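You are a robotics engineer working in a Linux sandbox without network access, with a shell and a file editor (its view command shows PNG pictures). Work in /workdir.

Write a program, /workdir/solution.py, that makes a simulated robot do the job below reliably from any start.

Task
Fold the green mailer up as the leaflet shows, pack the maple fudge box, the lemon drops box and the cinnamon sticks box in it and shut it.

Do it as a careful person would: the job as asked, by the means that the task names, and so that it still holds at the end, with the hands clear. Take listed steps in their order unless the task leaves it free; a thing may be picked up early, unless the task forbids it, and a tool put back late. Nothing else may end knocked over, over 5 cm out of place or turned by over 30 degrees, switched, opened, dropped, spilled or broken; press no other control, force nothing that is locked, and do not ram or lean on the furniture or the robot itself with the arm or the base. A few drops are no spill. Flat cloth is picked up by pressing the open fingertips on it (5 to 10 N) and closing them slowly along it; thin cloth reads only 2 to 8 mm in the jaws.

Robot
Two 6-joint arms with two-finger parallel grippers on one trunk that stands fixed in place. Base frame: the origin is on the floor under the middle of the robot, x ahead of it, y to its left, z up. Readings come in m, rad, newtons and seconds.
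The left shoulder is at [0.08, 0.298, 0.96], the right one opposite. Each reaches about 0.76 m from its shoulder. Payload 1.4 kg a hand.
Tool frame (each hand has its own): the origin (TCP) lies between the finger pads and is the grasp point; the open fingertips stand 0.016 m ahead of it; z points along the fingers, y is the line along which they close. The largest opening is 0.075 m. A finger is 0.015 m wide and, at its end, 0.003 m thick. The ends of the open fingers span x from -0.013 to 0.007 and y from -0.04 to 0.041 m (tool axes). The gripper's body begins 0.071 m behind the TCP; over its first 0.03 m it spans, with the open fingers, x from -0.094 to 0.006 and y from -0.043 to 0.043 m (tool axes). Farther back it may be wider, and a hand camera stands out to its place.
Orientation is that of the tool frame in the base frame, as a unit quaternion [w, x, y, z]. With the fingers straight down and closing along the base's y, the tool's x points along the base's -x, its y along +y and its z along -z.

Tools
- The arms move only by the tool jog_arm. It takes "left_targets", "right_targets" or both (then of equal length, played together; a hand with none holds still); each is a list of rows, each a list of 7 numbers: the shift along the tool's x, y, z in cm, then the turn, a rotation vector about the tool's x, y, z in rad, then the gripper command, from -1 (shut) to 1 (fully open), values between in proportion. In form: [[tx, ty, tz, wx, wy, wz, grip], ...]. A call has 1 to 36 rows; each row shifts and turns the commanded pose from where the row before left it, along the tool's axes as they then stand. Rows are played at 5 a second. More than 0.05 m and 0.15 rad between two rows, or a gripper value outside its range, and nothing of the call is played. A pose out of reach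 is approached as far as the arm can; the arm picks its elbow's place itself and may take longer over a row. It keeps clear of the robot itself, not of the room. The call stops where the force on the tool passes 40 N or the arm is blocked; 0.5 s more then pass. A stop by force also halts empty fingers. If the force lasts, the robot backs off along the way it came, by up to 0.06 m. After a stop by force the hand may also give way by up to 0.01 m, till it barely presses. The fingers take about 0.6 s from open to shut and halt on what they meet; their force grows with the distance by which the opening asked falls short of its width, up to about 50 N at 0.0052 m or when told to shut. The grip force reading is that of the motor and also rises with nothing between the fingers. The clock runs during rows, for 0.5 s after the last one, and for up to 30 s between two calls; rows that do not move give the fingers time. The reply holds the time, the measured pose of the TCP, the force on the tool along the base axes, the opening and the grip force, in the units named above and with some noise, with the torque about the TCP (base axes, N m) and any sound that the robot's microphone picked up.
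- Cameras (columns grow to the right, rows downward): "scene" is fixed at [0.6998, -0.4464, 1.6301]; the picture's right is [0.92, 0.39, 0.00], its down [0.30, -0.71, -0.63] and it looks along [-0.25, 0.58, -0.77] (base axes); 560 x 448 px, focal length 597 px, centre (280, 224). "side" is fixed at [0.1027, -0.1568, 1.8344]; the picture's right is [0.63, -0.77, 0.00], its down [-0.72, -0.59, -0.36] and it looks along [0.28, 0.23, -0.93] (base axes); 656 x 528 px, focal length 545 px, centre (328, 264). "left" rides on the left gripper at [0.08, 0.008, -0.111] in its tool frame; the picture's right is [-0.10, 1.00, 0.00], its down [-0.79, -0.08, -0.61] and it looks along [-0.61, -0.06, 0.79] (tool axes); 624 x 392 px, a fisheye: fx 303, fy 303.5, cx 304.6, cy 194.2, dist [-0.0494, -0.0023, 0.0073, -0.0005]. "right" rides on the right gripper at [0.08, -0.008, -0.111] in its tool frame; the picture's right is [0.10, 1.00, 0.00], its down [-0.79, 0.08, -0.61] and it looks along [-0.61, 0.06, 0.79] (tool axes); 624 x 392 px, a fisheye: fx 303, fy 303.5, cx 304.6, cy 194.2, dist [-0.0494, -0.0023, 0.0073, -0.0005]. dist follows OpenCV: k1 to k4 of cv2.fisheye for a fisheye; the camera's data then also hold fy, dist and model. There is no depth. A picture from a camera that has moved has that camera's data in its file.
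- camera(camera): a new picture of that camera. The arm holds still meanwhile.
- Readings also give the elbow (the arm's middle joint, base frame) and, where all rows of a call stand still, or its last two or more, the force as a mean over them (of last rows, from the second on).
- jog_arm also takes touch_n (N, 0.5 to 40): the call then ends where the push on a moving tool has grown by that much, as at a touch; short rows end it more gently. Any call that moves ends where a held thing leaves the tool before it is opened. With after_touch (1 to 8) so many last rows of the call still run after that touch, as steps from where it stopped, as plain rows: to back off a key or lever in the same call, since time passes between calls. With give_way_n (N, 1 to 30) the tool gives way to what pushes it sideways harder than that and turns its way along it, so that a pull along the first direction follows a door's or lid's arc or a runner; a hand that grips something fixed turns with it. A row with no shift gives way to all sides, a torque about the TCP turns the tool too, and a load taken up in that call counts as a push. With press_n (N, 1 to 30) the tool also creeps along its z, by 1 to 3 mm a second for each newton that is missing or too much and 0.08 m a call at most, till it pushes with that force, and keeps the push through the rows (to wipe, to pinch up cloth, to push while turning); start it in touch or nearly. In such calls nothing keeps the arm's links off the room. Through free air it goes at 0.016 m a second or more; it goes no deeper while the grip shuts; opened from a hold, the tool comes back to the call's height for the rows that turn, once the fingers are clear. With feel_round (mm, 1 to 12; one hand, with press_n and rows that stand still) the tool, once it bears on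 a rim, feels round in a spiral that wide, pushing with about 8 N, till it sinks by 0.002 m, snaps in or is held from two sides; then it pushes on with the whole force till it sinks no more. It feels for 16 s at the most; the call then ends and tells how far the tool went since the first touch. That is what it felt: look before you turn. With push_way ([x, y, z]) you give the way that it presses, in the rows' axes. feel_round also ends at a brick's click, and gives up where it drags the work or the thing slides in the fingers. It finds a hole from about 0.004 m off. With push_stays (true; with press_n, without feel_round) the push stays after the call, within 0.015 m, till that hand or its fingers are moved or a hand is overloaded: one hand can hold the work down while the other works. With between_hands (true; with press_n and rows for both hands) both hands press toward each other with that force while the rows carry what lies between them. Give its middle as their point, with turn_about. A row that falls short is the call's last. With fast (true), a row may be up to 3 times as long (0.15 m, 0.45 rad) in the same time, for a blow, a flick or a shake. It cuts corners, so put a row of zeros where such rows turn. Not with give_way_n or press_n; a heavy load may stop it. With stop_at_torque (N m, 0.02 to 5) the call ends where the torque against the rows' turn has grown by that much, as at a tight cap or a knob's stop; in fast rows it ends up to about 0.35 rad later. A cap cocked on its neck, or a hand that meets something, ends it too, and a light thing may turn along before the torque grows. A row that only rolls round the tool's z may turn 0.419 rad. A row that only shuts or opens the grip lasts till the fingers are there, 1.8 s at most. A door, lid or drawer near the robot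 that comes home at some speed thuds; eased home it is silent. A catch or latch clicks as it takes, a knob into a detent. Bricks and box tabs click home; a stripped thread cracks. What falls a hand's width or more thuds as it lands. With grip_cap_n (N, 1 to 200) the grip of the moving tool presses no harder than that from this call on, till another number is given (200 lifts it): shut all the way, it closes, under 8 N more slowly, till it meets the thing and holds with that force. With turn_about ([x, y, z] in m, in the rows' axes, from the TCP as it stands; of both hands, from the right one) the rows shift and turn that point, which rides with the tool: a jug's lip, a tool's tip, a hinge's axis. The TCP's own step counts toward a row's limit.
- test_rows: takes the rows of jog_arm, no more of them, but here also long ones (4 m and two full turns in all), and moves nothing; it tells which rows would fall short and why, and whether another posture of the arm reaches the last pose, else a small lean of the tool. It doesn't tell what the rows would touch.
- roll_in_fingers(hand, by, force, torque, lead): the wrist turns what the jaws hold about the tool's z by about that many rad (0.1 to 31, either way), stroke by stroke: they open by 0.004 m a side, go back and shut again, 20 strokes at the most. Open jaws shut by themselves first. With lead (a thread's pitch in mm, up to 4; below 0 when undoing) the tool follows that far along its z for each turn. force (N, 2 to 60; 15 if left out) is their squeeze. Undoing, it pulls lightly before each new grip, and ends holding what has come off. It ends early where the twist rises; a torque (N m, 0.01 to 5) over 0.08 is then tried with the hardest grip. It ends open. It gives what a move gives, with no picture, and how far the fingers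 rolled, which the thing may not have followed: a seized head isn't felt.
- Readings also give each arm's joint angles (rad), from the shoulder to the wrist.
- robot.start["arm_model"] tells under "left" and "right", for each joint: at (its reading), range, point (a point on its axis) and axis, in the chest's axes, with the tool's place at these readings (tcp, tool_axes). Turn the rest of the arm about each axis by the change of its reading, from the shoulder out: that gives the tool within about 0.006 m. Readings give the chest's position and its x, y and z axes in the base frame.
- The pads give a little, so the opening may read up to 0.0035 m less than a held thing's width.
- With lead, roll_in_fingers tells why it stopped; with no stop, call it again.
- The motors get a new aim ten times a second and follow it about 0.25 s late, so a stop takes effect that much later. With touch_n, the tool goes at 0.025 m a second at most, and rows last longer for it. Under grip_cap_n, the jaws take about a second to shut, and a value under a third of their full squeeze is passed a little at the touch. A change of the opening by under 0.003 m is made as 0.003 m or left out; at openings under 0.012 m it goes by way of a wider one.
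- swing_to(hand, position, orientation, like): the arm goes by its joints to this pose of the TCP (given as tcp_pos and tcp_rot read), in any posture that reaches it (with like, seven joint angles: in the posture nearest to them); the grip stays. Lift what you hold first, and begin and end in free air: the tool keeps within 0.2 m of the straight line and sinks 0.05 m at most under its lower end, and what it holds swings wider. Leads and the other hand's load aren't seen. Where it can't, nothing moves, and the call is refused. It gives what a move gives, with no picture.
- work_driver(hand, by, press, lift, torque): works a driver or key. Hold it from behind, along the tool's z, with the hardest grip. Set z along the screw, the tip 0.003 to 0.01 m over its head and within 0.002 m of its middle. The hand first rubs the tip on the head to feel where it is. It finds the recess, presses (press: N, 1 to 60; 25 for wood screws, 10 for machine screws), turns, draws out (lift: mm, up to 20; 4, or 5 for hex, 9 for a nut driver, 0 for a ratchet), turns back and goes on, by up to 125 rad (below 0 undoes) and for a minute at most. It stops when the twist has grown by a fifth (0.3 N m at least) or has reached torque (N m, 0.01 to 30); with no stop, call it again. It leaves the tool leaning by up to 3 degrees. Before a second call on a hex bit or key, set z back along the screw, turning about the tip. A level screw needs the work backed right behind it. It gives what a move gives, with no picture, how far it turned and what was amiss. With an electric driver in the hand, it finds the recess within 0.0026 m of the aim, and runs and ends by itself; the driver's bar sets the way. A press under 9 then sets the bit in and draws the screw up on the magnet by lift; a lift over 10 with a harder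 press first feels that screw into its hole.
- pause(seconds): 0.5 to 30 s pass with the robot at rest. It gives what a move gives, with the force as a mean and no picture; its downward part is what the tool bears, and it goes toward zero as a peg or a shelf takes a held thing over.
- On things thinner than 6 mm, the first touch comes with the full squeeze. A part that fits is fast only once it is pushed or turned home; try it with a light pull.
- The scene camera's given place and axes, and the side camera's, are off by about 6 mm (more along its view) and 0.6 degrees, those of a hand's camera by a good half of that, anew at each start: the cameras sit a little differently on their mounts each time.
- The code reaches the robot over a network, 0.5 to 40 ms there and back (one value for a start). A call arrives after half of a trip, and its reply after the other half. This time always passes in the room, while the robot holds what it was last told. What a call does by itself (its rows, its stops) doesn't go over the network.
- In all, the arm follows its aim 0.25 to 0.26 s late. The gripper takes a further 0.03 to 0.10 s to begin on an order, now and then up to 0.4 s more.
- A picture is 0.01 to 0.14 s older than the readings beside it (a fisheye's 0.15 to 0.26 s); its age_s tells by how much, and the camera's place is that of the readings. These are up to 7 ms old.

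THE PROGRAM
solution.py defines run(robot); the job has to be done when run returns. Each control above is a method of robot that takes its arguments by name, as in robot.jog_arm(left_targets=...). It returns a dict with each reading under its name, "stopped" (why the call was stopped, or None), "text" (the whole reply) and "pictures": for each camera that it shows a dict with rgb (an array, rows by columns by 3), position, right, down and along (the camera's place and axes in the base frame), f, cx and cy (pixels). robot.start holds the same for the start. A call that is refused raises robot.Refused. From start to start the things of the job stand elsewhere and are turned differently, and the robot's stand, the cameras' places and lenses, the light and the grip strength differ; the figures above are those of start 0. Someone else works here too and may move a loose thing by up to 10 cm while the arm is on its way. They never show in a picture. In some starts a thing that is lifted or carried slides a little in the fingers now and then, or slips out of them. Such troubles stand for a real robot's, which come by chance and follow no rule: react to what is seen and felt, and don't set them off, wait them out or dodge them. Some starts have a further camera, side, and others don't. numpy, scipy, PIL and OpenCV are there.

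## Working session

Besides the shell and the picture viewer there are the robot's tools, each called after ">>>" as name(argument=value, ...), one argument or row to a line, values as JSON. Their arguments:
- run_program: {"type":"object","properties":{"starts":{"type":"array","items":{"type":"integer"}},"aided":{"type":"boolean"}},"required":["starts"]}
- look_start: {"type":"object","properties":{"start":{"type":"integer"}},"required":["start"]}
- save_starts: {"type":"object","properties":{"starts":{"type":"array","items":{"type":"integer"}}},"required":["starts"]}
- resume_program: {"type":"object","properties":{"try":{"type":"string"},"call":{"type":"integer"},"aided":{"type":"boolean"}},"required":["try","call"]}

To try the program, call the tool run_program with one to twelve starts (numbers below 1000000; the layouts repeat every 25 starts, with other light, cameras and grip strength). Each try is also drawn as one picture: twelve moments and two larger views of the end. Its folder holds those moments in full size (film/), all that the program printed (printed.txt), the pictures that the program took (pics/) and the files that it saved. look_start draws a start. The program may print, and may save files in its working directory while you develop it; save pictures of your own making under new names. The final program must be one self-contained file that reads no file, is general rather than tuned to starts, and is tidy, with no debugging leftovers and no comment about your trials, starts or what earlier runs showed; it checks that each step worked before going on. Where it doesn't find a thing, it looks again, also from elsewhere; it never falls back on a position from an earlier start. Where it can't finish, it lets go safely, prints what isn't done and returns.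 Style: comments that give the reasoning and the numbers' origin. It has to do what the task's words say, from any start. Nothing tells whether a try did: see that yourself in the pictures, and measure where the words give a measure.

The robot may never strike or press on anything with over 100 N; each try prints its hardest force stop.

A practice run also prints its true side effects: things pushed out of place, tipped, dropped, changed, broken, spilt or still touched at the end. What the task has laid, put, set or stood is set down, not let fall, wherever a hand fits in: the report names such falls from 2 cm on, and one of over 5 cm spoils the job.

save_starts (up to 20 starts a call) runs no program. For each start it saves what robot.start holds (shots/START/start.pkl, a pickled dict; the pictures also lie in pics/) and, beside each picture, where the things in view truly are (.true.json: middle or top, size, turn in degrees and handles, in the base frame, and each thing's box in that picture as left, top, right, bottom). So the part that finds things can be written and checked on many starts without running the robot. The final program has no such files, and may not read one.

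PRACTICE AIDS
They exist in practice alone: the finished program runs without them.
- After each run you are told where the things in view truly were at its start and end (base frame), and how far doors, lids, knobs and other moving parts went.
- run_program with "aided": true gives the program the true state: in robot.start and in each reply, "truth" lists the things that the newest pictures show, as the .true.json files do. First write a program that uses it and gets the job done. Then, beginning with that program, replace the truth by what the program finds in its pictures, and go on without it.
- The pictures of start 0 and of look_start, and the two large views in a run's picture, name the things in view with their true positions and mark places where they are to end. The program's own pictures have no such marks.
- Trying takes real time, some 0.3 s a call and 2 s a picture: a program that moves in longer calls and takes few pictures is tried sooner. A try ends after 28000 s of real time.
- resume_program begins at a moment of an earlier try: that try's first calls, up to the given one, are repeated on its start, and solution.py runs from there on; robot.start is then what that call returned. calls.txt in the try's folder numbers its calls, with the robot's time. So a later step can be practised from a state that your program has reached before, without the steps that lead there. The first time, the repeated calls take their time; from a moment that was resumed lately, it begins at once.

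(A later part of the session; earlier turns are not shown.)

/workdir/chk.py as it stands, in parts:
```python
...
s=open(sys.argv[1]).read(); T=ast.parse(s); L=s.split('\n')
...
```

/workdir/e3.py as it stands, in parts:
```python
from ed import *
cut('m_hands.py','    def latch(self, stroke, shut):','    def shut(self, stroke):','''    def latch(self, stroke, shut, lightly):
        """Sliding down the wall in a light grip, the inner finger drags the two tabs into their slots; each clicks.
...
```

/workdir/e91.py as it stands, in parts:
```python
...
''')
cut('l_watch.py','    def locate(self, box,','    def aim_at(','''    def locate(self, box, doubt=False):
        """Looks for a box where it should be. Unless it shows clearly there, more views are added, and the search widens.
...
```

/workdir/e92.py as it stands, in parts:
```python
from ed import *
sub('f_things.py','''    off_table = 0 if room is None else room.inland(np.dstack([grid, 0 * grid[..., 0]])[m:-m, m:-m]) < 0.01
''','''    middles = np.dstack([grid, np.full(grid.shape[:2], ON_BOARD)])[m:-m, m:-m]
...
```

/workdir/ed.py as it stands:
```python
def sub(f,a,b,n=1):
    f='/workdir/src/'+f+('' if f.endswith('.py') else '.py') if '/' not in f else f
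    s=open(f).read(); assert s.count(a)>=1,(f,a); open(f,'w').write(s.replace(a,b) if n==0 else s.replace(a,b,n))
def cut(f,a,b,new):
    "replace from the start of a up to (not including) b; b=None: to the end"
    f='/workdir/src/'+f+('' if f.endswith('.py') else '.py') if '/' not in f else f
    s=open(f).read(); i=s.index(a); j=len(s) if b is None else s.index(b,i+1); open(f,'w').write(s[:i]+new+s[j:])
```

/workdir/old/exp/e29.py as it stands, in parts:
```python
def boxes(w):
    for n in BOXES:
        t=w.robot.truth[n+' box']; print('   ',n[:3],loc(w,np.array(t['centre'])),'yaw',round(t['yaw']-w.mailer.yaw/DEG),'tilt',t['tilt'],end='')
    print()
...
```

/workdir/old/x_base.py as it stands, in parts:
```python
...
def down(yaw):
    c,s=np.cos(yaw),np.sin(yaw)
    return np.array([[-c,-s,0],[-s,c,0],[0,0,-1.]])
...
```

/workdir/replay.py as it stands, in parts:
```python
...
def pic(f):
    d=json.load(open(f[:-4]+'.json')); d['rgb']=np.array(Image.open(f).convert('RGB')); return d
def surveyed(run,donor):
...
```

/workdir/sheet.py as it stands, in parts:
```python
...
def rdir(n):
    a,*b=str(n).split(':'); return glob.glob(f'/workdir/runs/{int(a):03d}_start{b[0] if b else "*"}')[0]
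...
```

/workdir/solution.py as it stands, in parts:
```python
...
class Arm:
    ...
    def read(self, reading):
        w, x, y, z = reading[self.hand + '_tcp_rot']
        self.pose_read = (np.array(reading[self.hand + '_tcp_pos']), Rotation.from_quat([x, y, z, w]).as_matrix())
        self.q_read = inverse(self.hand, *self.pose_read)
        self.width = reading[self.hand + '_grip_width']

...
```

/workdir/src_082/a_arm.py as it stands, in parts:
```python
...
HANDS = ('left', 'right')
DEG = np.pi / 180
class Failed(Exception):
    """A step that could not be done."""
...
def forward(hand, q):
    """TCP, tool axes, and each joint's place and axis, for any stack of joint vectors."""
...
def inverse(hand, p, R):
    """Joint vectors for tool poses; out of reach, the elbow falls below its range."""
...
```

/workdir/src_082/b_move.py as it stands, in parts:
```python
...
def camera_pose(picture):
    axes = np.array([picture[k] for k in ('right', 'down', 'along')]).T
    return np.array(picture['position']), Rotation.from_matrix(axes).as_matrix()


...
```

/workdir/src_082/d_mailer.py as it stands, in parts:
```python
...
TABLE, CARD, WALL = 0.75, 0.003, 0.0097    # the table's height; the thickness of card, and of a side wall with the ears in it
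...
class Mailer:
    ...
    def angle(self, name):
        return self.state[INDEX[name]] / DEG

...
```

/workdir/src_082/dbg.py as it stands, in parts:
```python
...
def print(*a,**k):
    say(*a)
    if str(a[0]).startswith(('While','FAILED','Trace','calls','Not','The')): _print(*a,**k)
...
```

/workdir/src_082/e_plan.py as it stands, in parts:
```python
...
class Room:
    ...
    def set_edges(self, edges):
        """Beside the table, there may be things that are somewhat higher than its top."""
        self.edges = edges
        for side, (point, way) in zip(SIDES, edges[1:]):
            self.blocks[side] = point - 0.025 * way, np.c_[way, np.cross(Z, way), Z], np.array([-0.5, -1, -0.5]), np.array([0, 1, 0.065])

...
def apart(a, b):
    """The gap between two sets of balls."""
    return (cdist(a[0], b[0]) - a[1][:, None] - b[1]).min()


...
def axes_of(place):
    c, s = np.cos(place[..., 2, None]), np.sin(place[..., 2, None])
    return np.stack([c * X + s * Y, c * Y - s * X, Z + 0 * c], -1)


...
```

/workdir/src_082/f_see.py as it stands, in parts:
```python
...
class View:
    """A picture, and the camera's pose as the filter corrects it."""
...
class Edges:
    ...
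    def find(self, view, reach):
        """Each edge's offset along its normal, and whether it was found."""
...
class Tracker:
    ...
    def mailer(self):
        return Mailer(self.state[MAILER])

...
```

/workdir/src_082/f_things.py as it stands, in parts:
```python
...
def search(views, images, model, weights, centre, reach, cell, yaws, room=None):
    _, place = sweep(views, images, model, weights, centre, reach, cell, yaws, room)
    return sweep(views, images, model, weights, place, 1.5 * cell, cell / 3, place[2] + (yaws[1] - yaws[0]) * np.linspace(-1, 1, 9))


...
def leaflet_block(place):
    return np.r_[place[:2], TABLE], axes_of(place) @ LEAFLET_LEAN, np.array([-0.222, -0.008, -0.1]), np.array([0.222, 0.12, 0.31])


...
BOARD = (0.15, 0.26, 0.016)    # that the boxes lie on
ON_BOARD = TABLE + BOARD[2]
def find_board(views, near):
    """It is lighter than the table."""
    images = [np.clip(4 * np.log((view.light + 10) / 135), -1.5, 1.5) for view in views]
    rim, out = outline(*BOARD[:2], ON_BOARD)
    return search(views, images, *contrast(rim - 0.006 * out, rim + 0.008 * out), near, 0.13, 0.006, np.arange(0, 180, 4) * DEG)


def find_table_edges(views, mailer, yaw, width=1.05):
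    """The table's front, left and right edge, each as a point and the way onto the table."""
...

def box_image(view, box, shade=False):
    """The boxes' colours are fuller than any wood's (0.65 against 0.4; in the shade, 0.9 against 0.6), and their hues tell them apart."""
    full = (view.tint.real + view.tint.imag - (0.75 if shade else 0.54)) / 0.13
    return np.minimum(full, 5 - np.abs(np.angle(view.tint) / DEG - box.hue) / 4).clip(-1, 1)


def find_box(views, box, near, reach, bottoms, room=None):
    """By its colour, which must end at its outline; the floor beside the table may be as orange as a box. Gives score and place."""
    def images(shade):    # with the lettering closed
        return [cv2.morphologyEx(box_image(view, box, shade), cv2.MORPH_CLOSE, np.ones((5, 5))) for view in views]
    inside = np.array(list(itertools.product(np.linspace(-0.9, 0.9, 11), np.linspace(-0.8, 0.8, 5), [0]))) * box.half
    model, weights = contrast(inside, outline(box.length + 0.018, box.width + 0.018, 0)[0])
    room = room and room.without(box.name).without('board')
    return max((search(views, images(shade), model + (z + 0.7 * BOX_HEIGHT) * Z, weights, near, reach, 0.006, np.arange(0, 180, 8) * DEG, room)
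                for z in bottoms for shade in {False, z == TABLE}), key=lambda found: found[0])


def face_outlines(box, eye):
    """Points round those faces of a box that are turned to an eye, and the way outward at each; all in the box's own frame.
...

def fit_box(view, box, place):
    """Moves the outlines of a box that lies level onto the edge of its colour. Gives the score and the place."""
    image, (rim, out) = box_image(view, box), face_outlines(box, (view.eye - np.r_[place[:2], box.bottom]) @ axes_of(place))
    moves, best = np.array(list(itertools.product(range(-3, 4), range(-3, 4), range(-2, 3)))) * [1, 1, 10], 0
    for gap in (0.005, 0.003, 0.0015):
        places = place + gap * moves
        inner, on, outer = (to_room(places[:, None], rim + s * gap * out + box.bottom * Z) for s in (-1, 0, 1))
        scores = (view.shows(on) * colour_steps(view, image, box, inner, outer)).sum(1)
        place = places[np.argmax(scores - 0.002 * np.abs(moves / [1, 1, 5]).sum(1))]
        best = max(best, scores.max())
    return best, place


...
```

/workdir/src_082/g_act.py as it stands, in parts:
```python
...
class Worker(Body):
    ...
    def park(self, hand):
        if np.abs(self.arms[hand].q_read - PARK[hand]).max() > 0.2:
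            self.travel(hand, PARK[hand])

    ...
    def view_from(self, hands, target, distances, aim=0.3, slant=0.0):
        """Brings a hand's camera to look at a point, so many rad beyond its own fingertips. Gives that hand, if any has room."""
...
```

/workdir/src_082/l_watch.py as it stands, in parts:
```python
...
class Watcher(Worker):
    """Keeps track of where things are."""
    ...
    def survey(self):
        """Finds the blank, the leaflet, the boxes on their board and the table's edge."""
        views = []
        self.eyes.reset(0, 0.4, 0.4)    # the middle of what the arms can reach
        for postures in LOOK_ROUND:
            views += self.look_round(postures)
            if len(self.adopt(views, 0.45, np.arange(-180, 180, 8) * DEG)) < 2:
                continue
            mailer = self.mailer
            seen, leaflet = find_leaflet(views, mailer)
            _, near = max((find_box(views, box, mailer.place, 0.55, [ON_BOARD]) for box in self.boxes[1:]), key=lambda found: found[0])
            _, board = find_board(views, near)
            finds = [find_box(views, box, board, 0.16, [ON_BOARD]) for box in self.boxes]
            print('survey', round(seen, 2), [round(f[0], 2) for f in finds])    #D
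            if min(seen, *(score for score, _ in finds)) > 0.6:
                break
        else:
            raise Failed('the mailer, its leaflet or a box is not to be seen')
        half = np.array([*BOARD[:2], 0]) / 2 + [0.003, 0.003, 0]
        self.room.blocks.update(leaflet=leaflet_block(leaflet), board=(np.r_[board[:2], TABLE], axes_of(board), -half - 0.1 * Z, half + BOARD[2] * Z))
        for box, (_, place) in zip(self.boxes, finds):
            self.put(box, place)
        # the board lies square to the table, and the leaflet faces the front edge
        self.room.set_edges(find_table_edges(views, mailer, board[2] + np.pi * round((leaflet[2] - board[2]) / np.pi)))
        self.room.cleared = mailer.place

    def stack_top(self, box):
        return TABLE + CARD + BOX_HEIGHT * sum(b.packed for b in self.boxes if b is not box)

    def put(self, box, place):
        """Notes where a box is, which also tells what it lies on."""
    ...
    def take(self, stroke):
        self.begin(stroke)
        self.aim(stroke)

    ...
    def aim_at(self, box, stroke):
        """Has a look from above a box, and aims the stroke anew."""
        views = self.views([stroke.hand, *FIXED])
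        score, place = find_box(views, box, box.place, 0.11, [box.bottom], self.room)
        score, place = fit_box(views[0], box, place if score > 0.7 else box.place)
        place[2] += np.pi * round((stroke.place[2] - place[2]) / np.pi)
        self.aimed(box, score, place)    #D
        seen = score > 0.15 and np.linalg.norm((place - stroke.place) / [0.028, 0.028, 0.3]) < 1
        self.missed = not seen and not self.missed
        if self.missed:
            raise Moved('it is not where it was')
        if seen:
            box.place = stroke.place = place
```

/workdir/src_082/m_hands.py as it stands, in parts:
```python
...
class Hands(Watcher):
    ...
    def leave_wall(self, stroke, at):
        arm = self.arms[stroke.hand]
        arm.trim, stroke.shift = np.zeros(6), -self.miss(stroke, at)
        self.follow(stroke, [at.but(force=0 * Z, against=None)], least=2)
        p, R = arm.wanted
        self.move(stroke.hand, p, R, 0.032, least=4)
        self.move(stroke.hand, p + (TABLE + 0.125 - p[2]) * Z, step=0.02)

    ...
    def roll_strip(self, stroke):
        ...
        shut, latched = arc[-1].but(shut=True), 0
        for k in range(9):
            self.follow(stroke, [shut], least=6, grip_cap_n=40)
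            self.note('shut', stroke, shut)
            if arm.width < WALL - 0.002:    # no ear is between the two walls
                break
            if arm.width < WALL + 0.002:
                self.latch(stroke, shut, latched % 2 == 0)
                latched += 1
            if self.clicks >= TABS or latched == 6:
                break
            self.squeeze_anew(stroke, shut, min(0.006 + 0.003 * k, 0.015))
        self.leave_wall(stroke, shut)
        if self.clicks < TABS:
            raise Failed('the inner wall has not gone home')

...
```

View /workdir/v/s.png

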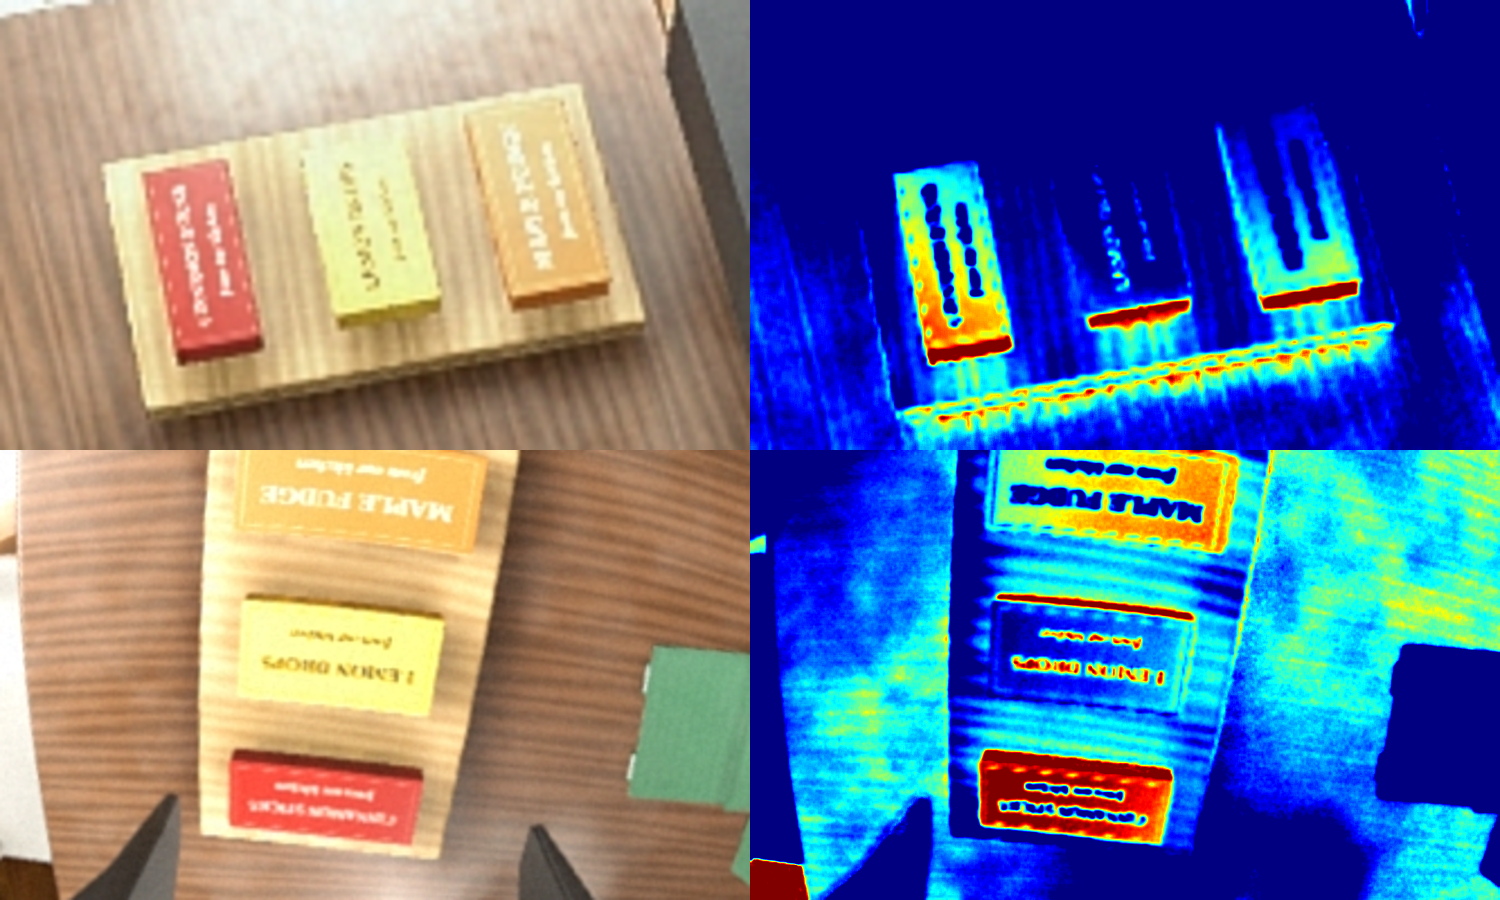

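```bash
cd /workdir && sed -n 122,140p src/f_things.py && cat > p1.py <<'E'
from ed import *
sub('f_things.py','''def box_image(view, box, shade=False):
    """The boxes' colours are fuller than any wood's (0.65 against 0.4; in the shade, 0.9 against 0.6), and their hues tell them apart."""
    full = (view.tint.real + view.tint.imag - (0.75 if shade else 0.54)) / 0.13
    return np.minimum(full, 5 - np.abs(np.angle(view.tint) / DEG - box.hue) / 4).clip(-1, 1)
''','''def box_image(view, box, light='plain'):
    """The boxes' colours are fuller than any wood's (0.65 against 0.4; in the shade, 0.9 against 0.6), and their hues tell them apart."""
    fullness, hue = view.tint.real + view.tint.imag, np.angle(view.tint) / DEG
    if light == 'glare':    # yellow that is washed out keeps only its hue: 80 to 90 degrees, against the board's 50 to 70
        return np.minimum((fullness - 0.1) / 0.08, 2.6 - np.abs(hue - 90) / 5).clip(-1, 1)
    return np.minimum((fullness - (0.75 if light == 'shade' else 0.54)) / 0.13, 5 - np.abs(hue - box.hue) / 4).clip(-1, 1)


def lights(box):
    """The lights in which a box is looked for anywhere; only the yellow one can be made out in glare."""
    return ['plain', 'glare'] if box.hue > 70 else ['plain']
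''')
sub('f_things.py','''    def images(shade):    # with the lettering closed
        return [cv2.morphologyEx(box_image(view, box, shade), ''','''    def images(light):    # with the lettering closed
        return [cv2.morphologyEx(box_image(view, box, light), ''')
sub('f_things.py','search(views, images(shade), ','search(views, images(light), ')
sub('f_things.py',"for z in bottoms for shade in {False, z == TABLE})","for z in bottoms for light in lights(box) + ['shade'] * (z == TABLE))")
sub('f_things.py','def fit_box(view, box, place):','def fit_box(view, box, place, light):')
sub('f_things.py','image, (rim, out) = box_image(view, box), face_outlines(box, (view.eye - np.r_','image, (rim, out) = box_image(view, box, light), face_outlines(box, (view.eye - np.r_')
sub('l_watch.py','''        score, place = fit_box(views[0], box, place if score > 0.7 else box.place)
''','''        seed = place if score > 0.7 else box.place
        for light in lights(box):
            score, place = fit_box(views[0], box, seed, light)
            if score > 0.15:
                break
''')
cut('l_watch.py','''            _, near = max((find_box(views, box, mailer.place''','''    def stack_top''','''            clearest, near = max((find_box(views, box, mailer.place, 0.55, [ON_BOARD]) for box in self.boxes[1:]), key=lambda found: found[0])
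            print('survey', round(seen, 2), round(clearest, 2))    #D
            if min(seen, clearest) > 0.6:
                break
        else:
            raise Failed('the mailer, its leaflet or the boxes are not to be seen')
        _, board = find_board(views, near)
        half = np.array([*BOARD[:2], 0]) / 2 + [0.003, 0.003, 0]
        self.room.blocks.update(leaflet=leaflet_block(leaflet), board=(np.r_[board[:2], TABLE], axes_of(board), -half - 0.1 * Z, half + BOARD[2] * Z))
        # the board lies square to the table, and the leaflet faces the front edge
        self.room.set_edges(find_table_edges(views, mailer, board[2] + np.pi * round((leaflet[2] - board[2]) / np.pi)))
        self.room.cleared = mailer.place
        self.find_boxes(views, board)

    def find_boxes(self, views, board):
        """Unless each box on the board shows clearly from afar, a hand goes closer: above it, then ever more aslant, out of the glare."""
        for closer in ((0.3, 0.02), (0.36, 0.0), (0.33, -0.02), None):
            finds = [find_box(views, box, board, 0.16, [ON_BOARD]) for box in self.boxes]
            print('boxes', [round(f[0], 2) for f in finds])    #D
            if min(score for score, _ in finds) > 0.8 or not closer:
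                break
            distance, slant = closer
            views = views + self.views([self.view_from(HANDS, np.r_[board[:2], ON_BOARD], [distance, distance + 0.05], 0.3, slant)])
        for box, (score, place) in zip(self.boxes, finds):
            if score < 0.6:
                raise Failed(f'the {box.name} box is not to be seen')
            self.put(box, place)
        for hand in HANDS * (closer != (0.3, 0.02)):
            self.park(hand)

''')
sub('l_watch.py','''        for closer in ((0.3, 0.02), (0.36, 0.0), (0.33, -0.02), None):
''','''        far = len(views)
        for closer in ((0.3, 0.02), (0.36, 0.0), (0.33, -0.02), None):
''')
sub('l_watch.py','''        for hand in HANDS * (closer != (0.3, 0.02)):
            self.park(hand)
''','''        if len(views) > far:
            for hand in HANDS:
                self.park(hand)
''')
sub('m_hands.py','''        arm = self.arms[stroke.hand]
        self.take(stroke)
        if down.force.any() and''','''        arm, earlier, self.clicks = self.arms[stroke.hand], self.clicks, 0
        self.take(stroke)
        if down.force.any() and''')
sub('m_hands.py','''                latched += 1
''','''                latched += 1
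                if latched == 2:    # tabs that sit do not click again, so earlier clicks count, but only for a wall that is in the jaws
                    self.clicks += earlier
''')
E
python p1.py; sed -n 40,95p src/l_watch.py; grep -n "def views" -A10 src/*.py | cut -d- -f3-; grep -n "def park" -A8 src/*.py | cut -d- -f3-; cat ed.py
cat > t103.py <<'E'
import replay,sys
from replay import *
def vf(self,*a): print('   close view asked',a[2:]); raise SystemExit
Watcher.view_from=vf
_fb=Watcher.find_boxes
def fb(self,views,board):
    print('   board',board.round(3),[(round(s,2),p.round(3)) for s,p in (find_box(views,b,board,0.16,[ON_BOARD]) for b in self.boxes)])
    if sys.argv[1]=='82:159':
        f=rdir('82:159')+'/pics/000_right.png'; p=pic(f); a=self.arms['right']; eye,ax=camera_pose(p); R=ax@a.seat[1].T; a.q_read=inverse('right',eye-R@a.seat[0],R); a.pose_read=forward('right',a.q_read)[:2]
        v=View('right',p,self.arms,self.eyes.state); views=views+[v]
        fs=[find_box(views,b,board,0.16,[ON_BOARD]) for b in self.boxes]; print('   +start view',[(round(s,2),p.round(3)) for s,p in fs])
        b=self.boxes[1]; b.place,b.bottom=fs[1][1],ON_BOARD; print([fit_box(v,b,b.place.copy(),l) for l in lights(b)])
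    raise SystemExit
Watcher.find_boxes=fb
surveyed(sys.argv[1],sys.argv[2])
E
export OMP_NUM_THREADS=1; (python t103.py 82:159 77:84; python t103.py 82:154 77:79; python t103.py 82:150 76:75) > a.txt 2>&1 & (python t103.py 81:117 77:67; python t103.py 82:152 77:77; python t103.py 82:153 76:78) > b.txt 2>&1; wait; cat a.txt b.txt
```

```text
def colour_steps(view, image, box, inner, outer):
    """What each pair of points adds to a box's score, which is 1 if its colour ends sharply all round its top."""
    inside, outside = (view.sample(image, view.project(points)) for points in (inner, outer))
    return np.maximum(inside - outside, 0) * 0.003 / (box.length + box.width) / 4


def fit_box(view, box, place):
    """Moves the outlines of a box that lies level onto the edge of its colour. Gives the score and the place."""
    image, (rim, out) = box_image(view, box), face_outlines(box, (view.eye - np.r_[place[:2], box.bottom]) @ axes_of(place))
    moves, best = np.array(list(itertools.product(range(-3, 4), range(-3, 4), range(-2, 3)))) * [1, 1, 10], 0
    for gap in (0.005, 0.003, 0.0015):
        places = place + gap * moves
        inner, on, outer = (to_room(places[:, None], rim + s * gap * out + box.bottom * Z) for s in (-1, 0, 1))
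        scores = (view.shows(on) * colour_steps(view, image, box, inner, outer)).sum(1)
        place = places[np.argmax(scores - 0.002 * np.abs(moves / [1, 1, 5]).sum(1))]
        best = max(best, scores.max())
    return best, place



    def survey(self):
        """Finds the blank, the leaflet, the boxes on their board and the table's edge."""
        views = []
        self.eyes.reset(0, 0.4, 0.4)    # the middle of what the arms can reach
        for postures in LOOK_ROUND:
            views += self.look_round(postures)
            if len(self.adopt(views, 0.45, np.arange(-180, 180, 8) * DEG)) < 2:
                continue
            mailer = self.mailer
            seen, leaflet = find_leaflet(views, mailer)
            clearest, near = max((find_box(views, box, mailer.place, 0.55, [ON_BOARD]) for box in self.boxes[1:]), key=lambda found: found[0])
            print('survey', round(seen, 2), round(clearest, 2))    #D
            if min(seen, clearest) > 0.6:
                break
        else:
            raise Failed('the mailer, its leaflet or the boxes are not to be seen')
        _, board = find_board(views, near)
        half = np.array([*BOARD[:2], 0]) / 2 + [0.003, 0.003, 0]
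        self.room.blocks.update(leaflet=leaflet_block(leaflet), board=(np.r_[board[:2], TABLE], axes_of(board), -half - 0.1 * Z, half + BOARD[2] * Z))
        # the board lies square to the table, and the leaflet faces the front edge
        self.room.set_edges(find_table_edges(views, mailer, board[2] + np.pi * round((leaflet[2] - board[2]) / np.pi)))
        self.room.cleared = mailer.place
        self.find_boxes(views, board)

    def find_boxes(self, views, board):
        """Unless each box on the board shows clearly from afar, a hand goes closer: above it, then ever more aslant, out of the glare."""
        far = len(views)
        for closer in ((0.3, 0.02), (0.36, 0.0), (0.33, -0.02), None):
            finds = [find_box(views, box, board, 0.16, [ON_BOARD]) for box in self.boxes]
            print('boxes', [round(f[0], 2) for f in finds])    #D
            if min(score for score, _ in finds) > 0.8 or not closer:
                break
            distance, slant = closer
            views = views + self.views([self.view_from(HANDS, np.r_[board[:2], ON_BOARD], [distance, distance + 0.05], 0.3, slant)])
        for box, (score, place) in zip(self.boxes, finds):
            if score < 0.6:
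                raise Failed(f'the {box.name} box is not to be seen')
            self.put(box, place)
        if len(views) > far:
            for hand in HANDS:
                self.park(hand)

    def stack_top(self, box):
        return TABLE + CARD + BOX_HEIGHT * sum(b.packed for b in self.boxes if b is not box)

    def put(self, box, place):
        """Notes where a box is, which also tells what it lies on."""
        middle, (origin, axes, low, high) = np.r_[place[:2], TABLE + 0.001], self.room.blocks['board']
        box.packed = box_gap(middle, -TRAY * [0.6, 0.6, 0], TRAY * [0.6, 0.6, 1], self.mailer.origin, self.mailer.axes) < 0
        box.place, box.bottom = place, self.stack_top(box) if box.packed else ON_BOARD if box_gap(middle, low, high, origin, axes) < 0 else TABLE
        self.room.blocks[box.name] = box.block()
        if box.packed:
            del self.room.blocks[box.name]

    def calibrate(self):
src/g_act.py:106:    def views(self, cameras):
        if set(cameras) & set(HANDS):
            self.wait(0.5)    # a hand camera's picture is up to 0.26 s old
        self.eyes.follow_arms()
        return [View(name, self.picture(name), self.arms, self.eyes.state) for name in cameras if name in self.cameras]

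    def view_from(self, hands, target, distances, aim=0.3, slant=0.0):
        """Brings a hand's camera to look at a point, so many rad beyond its own fingertips. Gives that hand, if any has room."""
        options = np.tile(spread(-Z, 50, 12, 12), (len(distances), 1, 1))
        sight = turn([0, aim, 0]) @ unit(-LENS * [1, 0, 1])
        tips = LENS * [1, 0, 1] + np.repeat(distances, len(options) // len(distances))[:, None] * sight
src/g_act.py:40:    def park(self, hand):
        if np.abs(self.arms[hand].q_read - PARK[hand]).max() > 0.2:
            self.travel(hand, PARK[hand])

    def begin(self, stroke):
        """Brings the hand to the first step of a stroke; the other arm makes way if it has to."""
        hand, first = stroke.hand, stroke.steps[0]
        if not self.holder and apart(stroke.bulk(), self.bulk(other(hand))) < 0.06:
            self.park(other(hand))
def sub(f,a,b,n=1):
    f='/workdir/src/'+f+('' if f.endswith('.py') else '.py') if '/' not in f else f
    s=open(f).read(); assert s.count(a)>=1,(f,a); open(f,'w').write(s.replace(a,b) if n==0 else s.replace(a,b,n))
def cut(f,a,b,new):
    "replace from the start of a up to (not including) b; b=None: to the end"
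    f='/workdir/src/'+f+('' if f.endswith('.py') else '.py') if '/' not in f else f
    s=open(f).read(); i=s.index(a); j=len(s) if b is None else s.index(b,i+1); open(f,'w').write(s[:i]+new+s[j:])
survey 4.37 2.36
   board [0.327 -0.375 1.571] [(np.float64(0.54), array([0.357, -0.295, 0.209])), (np.float64(1.65), array([0.323, -0.385, 1.571])), (np.float64(2.36), array([0.413, -0.369, 1.571]))]
   +start view [(np.float64(0.52), array([0.347, -0.295, 0.349])), (np.float64(2.36), array([0.327, -0.387, 1.571])), (np.float64(3.23), array([0.413, -0.369, 1.571]))]
[(np.float32(0.33144772), array([0.3249, -0.3686, 1.571])), (np.float32(1.2494586), array([0.3289, -0.3716, 1.571]))]
survey 3.11 4.24
   board [0.43 -0.528 1.588] [(np.float64(1.79), array([0.342, -0.526, 1.571])), (np.float64(3.54), array([0.428, -0.528, 1.571])), (np.float64(4.24), array([0.514, -0.528, 1.571]))]
survey 3.94 3.4
   board [0.594 -0.004 2.356] [(np.float64(2.06), array([0.53, -0.066, 2.409])), (np.float64(3.28), array([0.596, -0.002, 2.374])), (np.float64(3.4), array([0.652, 0.058, 2.339]))]
survey 2.27 3.68
   board [0.633 -0.023 2.356] [(np.float64(1.85), array([0.565, -0.085, 2.374])), (np.float64(2.87), array([0.643, -0.023, 2.443])), (np.float64(3.68), array([0.691, 0.039, 2.339]))]
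survey 3.22 2.93
   board [0.49 -0.03 2.374] [(np.float64(1.69), array([0.424, -0.092, 2.339])), (np.float64(2.03), array([0.484, -0.028, 2.339])), (np.float64(2.93), array([0.548, 0.034, 2.374]))]
survey 3.47 3.38
   board [0.563 -0.036 2.356] [(np.float64(2.39), array([0.499, -0.096, 2.409])), (np.float64(3.38), array([0.563, -0.032, 2.374])), (np.float64(3.37), array([0.623, 0.026, 2.374]))]
```

```bash
cd /workdir && grep -n "^BOARD\|BOARD =" src/*.py && cat > p2.py <<'E'
from ed import *
sub('l_watch.py','''        far = len(views)
        for closer in''','''        def find(box):    # a weak find counts only on the board, for the board's shadow on the table may be as orange as a box
            found = find_box(views, box, board, 0.16, [ON_BOARD])
            return found if found[0] > 1 else max((find_box(views, box, third, 0.035, [ON_BOARD]) for third in thirds), key=lambda f: f[0])
        far, length = len(views), axes_of(board)[:, np.argmax(BOARD)] * max(BOARD)
        thirds = [board + share * length for share in (-0.3, 0, 0.3)]
        for closer in''')
sub('l_watch.py','''            finds = [find_box(views, box, board, 0.16, [ON_BOARD]) for box in self.boxes]
            print('boxes''','''            finds = [find(box) for box in self.boxes]
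            print('boxes''')
sub('l_watch.py','''            if score < 0.6:
                raise Failed(f'the {box.name} box is not to be seen')
            self.put(box, place)
        if len''','''            if score < 0.4:    # this much will do to keep clear of it; it is looked for anew before it is packed
                raise Failed(f'the {box.name} box is not to be seen')
            self.put(box, place)
        if len''')
E
python p2.py; cat > t104.py <<'E'
import replay,sys
from replay import *
def vf(self,*a):
    print('   close view asked',a[1:])
    if not hasattr(self,'asked'):
        self.asked=1; self.begin=lambda s: print('   would go',s.hand,round(s.score,3)); print(_vf(self,*a))
    return None
_vf=Watcher.view_from; Watcher.view_from=vf
_fb=Watcher.find_boxes
def fb(self,views,board):
    self.views=lambda c: []
    if sys.argv[1]=='82:159' and len(sys.argv)>3:
        f=rdir('82:159')+'/pics/000_right.png'; p=pic(f); a=self.arms['right']; eye,ax=camera_pose(p); R=ax@a.seat[1].T; a.q_read=inverse('right',eye-R@a.seat[0],R); a.pose_read=forward('right',a.q_read)[:2]
        views=views+[View('right',p,self.arms,self.eyes.state)]
    try: _fb(self,views,board)
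    except Failed as t: print('FAILED',t)
    print([getattr(b,'place',None) for b in self.boxes]); raise SystemExit
Watcher.find_boxes=fb
surveyed(sys.argv[1],sys.argv[2])
E
export OMP_NUM_THREADS=1; (python t104.py 82:159 77:84; python t104.py 82:154 77:79) > a.txt 2>&1 & (python t104.py 82:159 77:84 x; python mkf.py cand.py; python chk.py cand.py; python lint.py cand.py | cut -c1-200) > b.txt 2>&1; wait; cat a.txt b.txt
```

```text
src/f_things.py:67:BOARD = (0.15, 0.26, 0.016)    # that the boxes lie on
src/f_things.py:68:ON_BOARD = TABLE + BOARD[2]
survey 4.37 2.36
boxes [np.float64(0.34), np.float64(1.65), np.float64(2.36)]
   close view asked (array([0.3269, -0.3746, 0.766]), [0.3, 0.35], 0.3, 0.02)
   would go right 0.011
right
boxes [np.float64(0.34), np.float64(1.65), np.float64(2.36)]
   close view asked (array([0.3269, -0.3746, 0.766]), [0.36, 0.41], 0.3, 0.0)
boxes [np.float64(0.34), np.float64(1.65), np.float64(2.36)]
   close view asked (array([0.3269, -0.3746, 0.766]), [0.33, 0.38], 0.3, -0.02)
boxes [np.float64(0.34), np.float64(1.65), np.float64(2.36)]
FAILED the maple fudge box is not to be seen
[None, None, None]
survey 3.11 4.24
boxes [np.float64(1.79), np.float64(3.54), np.float64(4.24)]
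[array([0.3422, -0.5261, 1.571]), array([0.4282, -0.5281, 1.571]), array([0.5142, -0.5281, 1.571])]
survey 4.37 2.36
boxes [np.float64(0.39), np.float64(2.36), np.float64(3.23)]
   close view asked (array([0.3269, -0.3746, 0.766]), [0.3, 0.35], 0.3, 0.02)
   would go right 0.011
right
boxes [np.float64(0.39), np.float64(2.36), np.float64(3.23)]
   close view asked (array([0.3269, -0.3746, 0.766]), [0.36, 0.41], 0.3, 0.0)
boxes [np.float64(0.39), np.float64(2.36), np.float64(3.23)]
   close view asked (array([0.3269, -0.3746, 0.766]), [0.33, 0.38], 0.3, -0.02)
boxes [np.float64(0.39), np.float64(2.36), np.float64(3.23)]
FAILED the maple fudge box is not to be seen
[None, None, None]
3016 lines
no doc: cut_blank(18) rim_samples(13) Box(8) run(12) call(9) gap(9) pose(14) spare(8) project(9) rays(8) look_round(8) release(8) go(10)
long lines 0 159
["print(f'While taking the camera round: {trouble}.')", "print(f'While putting the {box.name} box back: {trouble}.')", "print(f'While moving the mailer: {trouble}.')", "print(f'While looking: {trouble}.')", "print(f'While folding the {fold.name}: {trouble}.')", "print(f'While drawing the {box.name} box clear: {trouble}.')", "print(f'While packing the {box.name} box: {trouble}.')", "print(f'While taking the hands away: {trouble}.')", "print('The mailer is folded, packed and shut.')", 'print(f\'Stopped, since {trouble}. Not done: {", ".join(name for name, _ in steps)}.\')']
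unknown self attrs {'chance'}
unused globals ['Panel', 'run']
unused methods []
unused attrs []
```

```bash
cd /workdir && cat > t105.py <<'E'
import replay,sys
from replay import *
G=find_box.__globals__; _bi=G['box_image']
def fb(self,views,board):
    if sys.argv[1]=='82:159':
        f=rdir('82:159')+'/pics/000_right.png'; p=pic(f); a=self.arms['right']; eye,ax=camera_pose(p); R=ax@a.seat[1].T; a.q_read=inverse('right',eye-R@a.seat[0],R); a.pose_read=forward('right',a.q_read)[:2]
        extra=[View('right',p,self.arms,self.eyes.state)]
    else: extra=[]
    b=self.boxes[0]; true=np.array(eval(sys.argv[3]))
    def mk(th,lo):
        def bi(view,box,light):
            fu,hue=view.tint.real+view.tint.imag,np.angle(view.tint)/DEG
            if th>1: x=(fu*(view.light/160)**(th-1)-lo)/0.1
            else: x=np.minimum((fu-th)/0.1,(view.light-lo)/15)
            return np.minimum(x,5-np.abs(hue-box.hue)/4).clip(-1,1)
        return bi
    for th,lo in ((0.54,0),(0.45,0),(0.42,140),(0.38,150),(2,0.5),(2,0.44),(2.5,0.5)):
        G['box_image']=mk(th,lo); out=[]
        for vs in ([views,extra] if extra else [views]):
            s,p=find_box(vs,b,board,0.16,[ON_BOARD]); s2,p2=find_box(vs,b,true,0.015,[ON_BOARD]); out+=[f'wide {s:.2f} {p.round(3)} true {s2:.2f} {p2.round(3)}']
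        print(sys.argv[1],th,lo,*out)
    raise SystemExit
Watcher.find_boxes=fb
surveyed(sys.argv[1],sys.argv[2])
E
export OMP_NUM_THREADS=1; (python t105.py 82:159 77:84 '[.242,-.38,0]') > a.txt 2>&1 & (python t105.py 81:117 77:67 '[.57,-.09,0]') > b.txt 2>&1; wait; cat a.txt b.txt
```

```text
survey 4.37 2.36
82:159 0.54 0 wide 0.53 [0.357 -0.295 0.209] true 0.20 [0.24 -0.364 1.676] wide 0.30 [0.473 -0.243 0.279] true 0.25 [0.244 -0.366 1.571]
82:159 0.45 0 wide 0.84 [0.387 -0.273 2.827] true 0.37 [0.238 -0.364 1.606] wide 0.49 [0.279 -0.369 1.571] true 0.34 [0.258 -0.366 2.094]
82:159 0.42 140 wide 0.48 [0.373 -0.303 1.361] true 0.40 [0.238 -0.36 1.641] wide 0.51 [0.277 -0.365 1.571] true 0.43 [0.262 -0.36 2.094]
82:159 0.38 150 wide 0.70 [0.371 -0.329 1.676] true 0.41 [0.238 -0.36 1.606] wide 0.59 [0.277 -0.365 1.571] true 0.49 [0.262 -0.364 2.094]
82:159 2 0.5 wide 0.39 [0.371 -0.293 1.501] true 0.34 [0.238 -0.376 1.606] wide 0.50 [0.279 -0.365 1.606] true 0.43 [0.26 -0.364 2.094]
82:159 2 0.44 wide 0.49 [0.367 -0.305 1.396] true 0.49 [0.236 -0.364 1.641] wide 0.68 [0.279 -0.365 1.571] true 0.47 [0.262 -0.364 1.955]
82:159 2.5 0.5 wide 0.49 [0.237 -0.377 1.606] true 0.48 [0.238 -0.376 1.606] wide 0.60 [0.279 -0.365 1.571] true 0.49 [0.26 -0.366 1.955]
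survey 2.27 3.68
81:117 0.54 0 wide 1.94 [0.565 -0.085 2.374] true 1.92 [0.566 -0.086 2.374]
81:117 0.45 0 wide 1.40 [0.595 -0.053 2.374] true 1.00 [0.59 -0.092 0.803]
81:117 0.42 140 wide 1.80 [0.613 -0.109 0.733] true 1.82 [0.584 -0.084 2.304]
81:117 0.38 150 wide 2.06 [0.591 -0.089 2.374] true 2.05 [0.59 -0.09 2.374]
81:117 2 0.5 wide 2.32 [0.577 -0.087 2.339] true 2.33 [0.578 -0.086 2.339]
81:117 2 0.44 wide 1.76 [0.549 -0.047 0.768] true 1.48 [0.56 -0.104 2.339]
81:117 2.5 0.5 wide 2.49 [0.579 -0.085 2.304] true 2.52 [0.578 -0.086 2.339]
```

```bash
cd /workdir && cp cand.py solution.py && cp cand.py final_083.py && rm -rf src_083 && cp -r src src_083 && for r in 081_start112 081_start115 081_start120 081_start123 082_start150 082_start155 082_start158 082_start159; do stat -c '%z %n' runs/$r/film.png; done; stat -c '%y %n' final_081.py final_082.py; wc -l runs/081_start*/calls.txt | tr '\n' ' '; python -c "import ast;ast.parse(open('solution.py').read())"
```

```text
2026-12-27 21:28:10.637821652 +0000 runs/081_start112/film.png
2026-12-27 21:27:16.241819358 +0000 runs/081_start115/film.png
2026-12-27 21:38:30.757847808 +0000 runs/081_start120/film.png
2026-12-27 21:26:09.005816522 +0000 runs/081_start123/film.png
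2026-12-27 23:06:46.114071157 +0000 runs/082_start150/film.png
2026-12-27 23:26:53.598122087 +0000 runs/082_start155/film.png
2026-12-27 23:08:04.654074470 +0000 runs/082_start158/film.png
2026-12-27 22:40:26.590004536 +0000 runs/082_start159/film.png
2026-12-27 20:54:47.453959110 +0000 final_081.py
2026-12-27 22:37:00.418557175 +0000 final_082.py
  1203 runs/081_start112/calls.txt    739 runs/081_start113/calls.txt   1224 runs/081_start114/calls.txt   1118 runs/081_start115/calls.txt    903 runs/081_start116/calls.txt    854 runs/081_start117/calls.txt   1177 runs/081_start118/calls.txt   1216 runs/081_start119/calls.txt   1640 runs/081_start120/calls.txt   1436 runs/081_start121/calls.txt   1176 runs/081_start122/calls.txt   1206 runs/081_start123/calls.txt  13892 total 
```

>>> run_program(
  starts=[159,160,161,162,163,164,165,166,167,168,169],
)

```text
start 159: the program ran to its end; ended at 1081 s after 794 calls; force stops 0; side effects: none; picture: runs/083_start159/film.png
truly, at the start (base frame, m): green mailer middle [0.317, 0.04, 0.751], turned -82.0 degrees; maple fudge box middle [0.242, -0.38, 0.774], turned -90.0 degrees; green mailer inside top [0.321, 0.04, 0.753], turned -82.0 degrees; lemon drops box middle [0.33, -0.38, 0.774], turned -90.0 degrees; cinnamon sticks box middle [0.418, -0.38, 0.774], turned -90.0 degrees; green mailer front wall middle [0.226, 0.027, 0.751], turned to 0.0 degrees (shut 90.0, open 0.0); presents board middle [0.33, -0.38, 0.758], turned -90.0 degrees; green mailer right front ear middle [0.244, -0.087, 0.751], turned to -0.0 degrees (shut 90.0, open 0.0); green mailer right outer wall middle [0.335, -0.088, 0.751], turned to -0.0 degrees (shut 90.0, open 0.0); green mailer right wall top middle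 [0.341, -0.126, 0.751], turned to 0.0 degrees (shut 90.0, open 0.0); green mailer back wall middle [0.409, 0.053, 0.751], turned to -0.0 degrees (shut 90.0, open 0.0); green mailer left front ear middle [0.211, 0.141, 0.751], turned to -0.0 degrees (shut 90.0, open 0.0); green mailer right back ear middle [0.423, -0.061, 0.751], turned to 0.0 degrees (shut 90.0, open 0.0); green mailer left outer wall middle [0.299, 0.168, 0.751], turned to -0.0 degrees (shut 90.0, open 0.0); green mailer right inner wall middle [0.346, -0.164, 0.751], turned to 0.0 degrees (shut 90.0, open 0.0); green mailer left back ear middle [0.391, 0.167, 0.751], turned to 0.0 degrees (shut 90.0, open 0.0)
truly, at the end (base frame, m): green mailer middle [0.356, 0.082, 0.751], turned -90.0 degrees; maple fudge box middle [0.242, -0.38, 0.774], turned -90.0 degrees; green mailer inside top [0.36, 0.082, 0.753], turned -90.0 degrees; lemon drops box middle [0.33, -0.38, 0.774], turned -90.0 degrees; cinnamon sticks box middle [0.418, -0.38, 0.774], turned -90.0 degrees; blue gym shorts middle [0.37, 0.648, 0.785], its own corners (two of the hem, then the upper outer ends) [[0.401, 0.691, 0.755], [0.303, 0.671, 0.755], [0.304, 0.709, 0.774], [0.38, 0.758, 0.756]], the middle of its top edge [0.284, 0.646, 0.807], 21% lying open; presents board middle [0.33, -0.38, 0.758], turned -90.0 degrees; shallow washing basket middle [0.36, 0.64, 0.772], turned 0.0 degrees; green mailer left lid wing middle [0.442, 0.19, 0.87], turned to 1.1 degrees (shut 90.0, open 0.0); green mailer left wall top middle [0.356, 0.172, 0.823], turned to 80.3 degrees (shut 90.0, open 0.0); green mailer left front ear middle [0.325, 0.172, 0.786], turned to 89.5 degrees (shut 90.0, open 0.0)
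truly, parts that move: green mailer front wall turns from 90 (shut) to 0 (open) degrees: 0 at the start, 0 to 155.5 on the way, 89.6 at the end; green mailer right front ear turns from 90 (shut) to 0 (open) degrees: -0 at the start, -54.1 to 154.9 on the way, 89.5 at the end; green mailer right outer wall turns from 90 (shut) to 0 (open) degrees: -0 at the start, -1.6 to 90.4 on the way, 89.7 at the end; green mailer right wall top turns from 90 (shut) to 0 (open) degrees: 0 at the start, -4.3 to 98.1 on the way, 79.8 at the end; green mailer back wall turns from 90 (shut) to 0 (open) degrees: -0 at the start, -0.1 to 98.1 on the way, 88.8 at the end; green mailer left front ear turns from 90 (shut) to 0 (open) degrees: -0 at the start, -54.1 to 146 on the way, 89.5 at the end; green mailer right back ear turns from 90 (shut) to 0 (open) degrees: 0 at the start, -56.4 to 155.3 on the way, 89.5 at the end; green mailer left outer wall turns from 90 (shut) to 0 (open) degrees: -0 at the start, -3.1 to 90.4 on the way, 89.7 at the end
While folding the back: the edge has slipped out of the pinch.
Stopped, since can't multiply sequence by non-int of type 'numpy.bool'. Not done: packing the boxes, shutting the lid.

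start 160: the program ran to its end; ended at 1181 s after 860 calls; force stops 0; side effects: none; picture: runs/083_start160/film.png
truly, at the start (base frame, m): green mailer middle [0.303, 0.209, 0.751], turned -48.0 degrees; maple fudge box middle [0.546, -0.133, 0.774], turned -45.0 degrees; green mailer inside top [0.306, 0.212, 0.753], turned -48.0 degrees; lemon drops box middle [0.608, -0.071, 0.774], turned -45.0 degrees; cinnamon sticks box middle [0.67, -0.008, 0.774], turned -45.0 degrees; green mailer front wall middle [0.235, 0.148, 0.751], turned to 0.0 degrees (shut 90.0, open 0.0); green mailer right front ear middle [0.313, 0.063, 0.751], turned to -0.0 degrees (shut 90.0, open 0.0); green mailer back wall middle [0.372, 0.27, 0.751], turned to -0.0 degrees (shut 90.0, open 0.0); green mailer left front ear middle [0.159, 0.234, 0.751], turned to -0.0 degrees (shut 90.0, open 0.0); green mailer right outer wall middle [0.389, 0.113, 0.751], turned to -0.0 degrees (shut 90.0, open 0.0); green mailer left outer wall middle [0.217, 0.305, 0.751], turned to -0.0 degrees (shut 90.0, open 0.0); green mailer right wall top middle [0.415, 0.084, 0.751], turned to 0.0 degrees (shut 90.0, open 0.0); green mailer right back ear middle [0.448, 0.184, 0.751], turned to 0.0 degrees (shut 90.0, open 0.0); green mailer left back ear middle [0.294, 0.355, 0.751], turned to 0.0 degrees (shut 90.0, open 0.0); green mailer left wall top middle [0.191, 0.334, 0.751], turned to 0.0 degrees (shut 90.0, open 0.0); green mailer right inner wall middle [0.441, 0.055, 0.751], turned to 0.0 degrees (shut 90.0, open 0.0)
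truly, at the end (base frame, m): green mailer middle [0.324, 0.11, 0.751], turned -36.0 degrees; maple fudge box middle [0.321, 0.106, 0.761], turned 144.0 degrees; green mailer inside top [0.326, 0.113, 0.753], turned -36.0 degrees; lemon drops box middle [0.608, -0.071, 0.774], turned -45.0 degrees; cinnamon sticks box middle [0.67, -0.008, 0.774], turned -45.0 degrees; green mailer left lid wing middle [0.289, 0.244, 0.868], turned to 1.0 degrees (shut 90.0, open 0.0); green mailer tuck flap middle [0.405, 0.22, 0.94], turned to -0.1 degrees (shut 90.0, open 0.0); green mailer lid middle [0.376, 0.181, 0.868], turned to -33.0 degrees (shut 90.0, open 0.0); green mailer left wall top middle [0.251, 0.163, 0.823], turned to 79.8 degrees (shut 90.0, open 0.0); green mailer left outer wall middle [0.249, 0.165, 0.787], turned to 89.7 degrees (shut 90.0, open 0.0); green mailer left inner wall middle [0.254, 0.161, 0.789], turned to 99.5 degrees (shut 90.0, open 0.0)
truly, parts that move: green mailer front wall turns from 90 (shut) to 0 (open) degrees: 0 at the start, 0 to 159.8 on the way, 89.6 at the end; green mailer right front ear turns from 90 (shut) to 0 (open) degrees: -0 at the start, -68.7 to 154.9 on the way, 89.5 at the end; green mailer back wall turns from 90 (shut) to 0 (open) degrees: -0 at the start, -0.1 to 99.5 on the way, 89.1 at the end; green mailer left front ear turns from 90 (shut) to 0 (open) degrees: -0 at the start, -68.7 to 145.4 on the way, 89.5 at the end; green mailer right outer wall turns from 90 (shut) to 0 (open) degrees: -0 at the start, -1.7 to 90.4 on the way, 89.7 at the end; green mailer left outer wall turns from 90 (shut) to 0 (open) degrees: -0 at the start, -2.7 to 90.4 on the way, 89.7 at the end; green mailer right wall top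 turns from 90 (shut) to 0 (open) degrees: 0 at the start, -5.6 to 98.4 on the way, 79.4 at the end; green mailer right back ear turns from 90 (shut) to 0 (open) degrees: 0 at the start, -71.4 to 150.8 on the way, 89.5 at the end
While folding the front: the edge has slipped out of the pinch.
While folding the inner L: the edge has slipped out of the pinch.
Stopped, since can't multiply sequence by non-int of type 'numpy.bool'. Not done: packing the boxes, shutting the lid.

start 161: the program ran to its end; ended at 1123 s after 801 calls; force stops 0; side effects: none; picture: runs/083_start161/film.png
truly, at the start (base frame, m): green mailer middle [0.431, -0.176, 0.751], turned -81.0 degrees; maple fudge box middle [0.342, -0.53, 0.774], turned -90.0 degrees; green mailer inside top [0.435, -0.175, 0.753], turned -81.0 degrees; lemon drops box middle [0.43, -0.53, 0.774], turned -90.0 degrees; cinnamon sticks box middle [0.518, -0.53, 0.774], turned -90.0 degrees; green mailer left front ear middle [0.323, -0.077, 0.751], turned to -0.0 degrees (shut 90.0, open 0.0); green mailer left wall top middle [0.404, -0.01, 0.751], turned to 0.0 degrees (shut 90.0, open 0.0); green mailer left inner wall middle [0.397, 0.028, 0.751], turned to 0.0 degrees (shut 90.0, open 0.0); green mailer left outer wall middle [0.41, -0.048, 0.751], turned to -0.0 degrees (shut 90.0, open 0.0); green mailer front wall middle [0.34, -0.19, 0.751], turned to 0.0 degrees (shut 90.0, open 0.0); green mailer left back ear middle [0.502, -0.047, 0.751], turned to 0.0 degrees (shut 90.0, open 0.0); presents board middle [0.43, -0.53, 0.758], turned -90.0 degrees; green mailer back wall middle [0.522, -0.161, 0.751], turned to -0.0 degrees (shut 90.0, open 0.0); green mailer right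 front ear middle [0.36, -0.304, 0.751], turned to -0.0 degrees (shut 90.0, open 0.0); green mailer left lid wing middle [0.593, -0.039, 0.751], turned to 0.0 degrees (shut 90.0, open 0.0); green mailer right outer wall middle [0.452, -0.303, 0.751], turned to -0.0 degrees (shut 90.0, open 0.0)
truly, at the end (base frame, m): green mailer middle [0.367, -0.036, 0.751], turned -98.0 degrees; maple fudge box middle [0.363, -0.036, 0.761], turned 81.0 degrees; green mailer inside top [0.371, -0.037, 0.753], turned -98.0 degrees; lemon drops box middle [0.43, -0.53, 0.774], turned -90.0 degrees; cinnamon sticks box middle [0.518, -0.53, 0.774], turned -90.0 degrees; presents board middle [0.43, -0.53, 0.758], turned -90.0 degrees; blue gym shorts middle [0.47, 0.498, 0.785], its own corners (two of the hem, then the upper outer ends) [[0.501, 0.541, 0.755], [0.403, 0.521, 0.755], [0.404, 0.559, 0.774], [0.48, 0.608, 0.756]], the middle of its top edge [0.384, 0.496, 0.807], 21% lying open; shallow washing basket middle [0.46, 0.49, 0.772], turned 0.0 degrees
truly, parts that move: green mailer left front ear turns from 90 (shut) to 0 (open) degrees: -0 at the start, -60.5 to 144.9 on the way, 89.5 at the end; green mailer left wall top turns from 90 (shut) to 0 (open) degrees: 0 at the start, -5.8 to 92.5 on the way, 78.9 at the end; green mailer left inner wall turns from 90 (shut) to 0 (open) degrees: 0 at the start, 0 to 112.3 on the way, 100.4 at the end; green mailer left outer wall turns from 90 (shut) to 0 (open) degrees: -0 at the start, -2.1 to 90.4 on the way, 89.7 at the end; green mailer front wall turns from 90 (shut) to 0 (open) degrees: 0 at the start, 0 to 157.2 on the way, 89.8 at the end; green mailer left back ear turns from 90 (shut) to 0 (open) degrees: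 0 at the start, -77.6 to 141.7 on the way, 89.5 at the end; green mailer back wall turns from 90 (shut) to 0 (open) degrees: -0 at the start, -0.1 to 96 on the way, 89 at the end; green mailer right front ear turns from 90 (shut) to 0 (open) degrees: -0 at the start, -60.5 to 157.6 on the way, 89.5 at the end
Stopped, since can't multiply sequence by non-int of type 'numpy.bool'. Not done: packing the boxes, shutting the lid.

start 162: the program ran to its end; ended at 1211 s after 882 calls; force stops 1, the hardest at 43 N; side effects: none; picture: runs/083_start162/film.png
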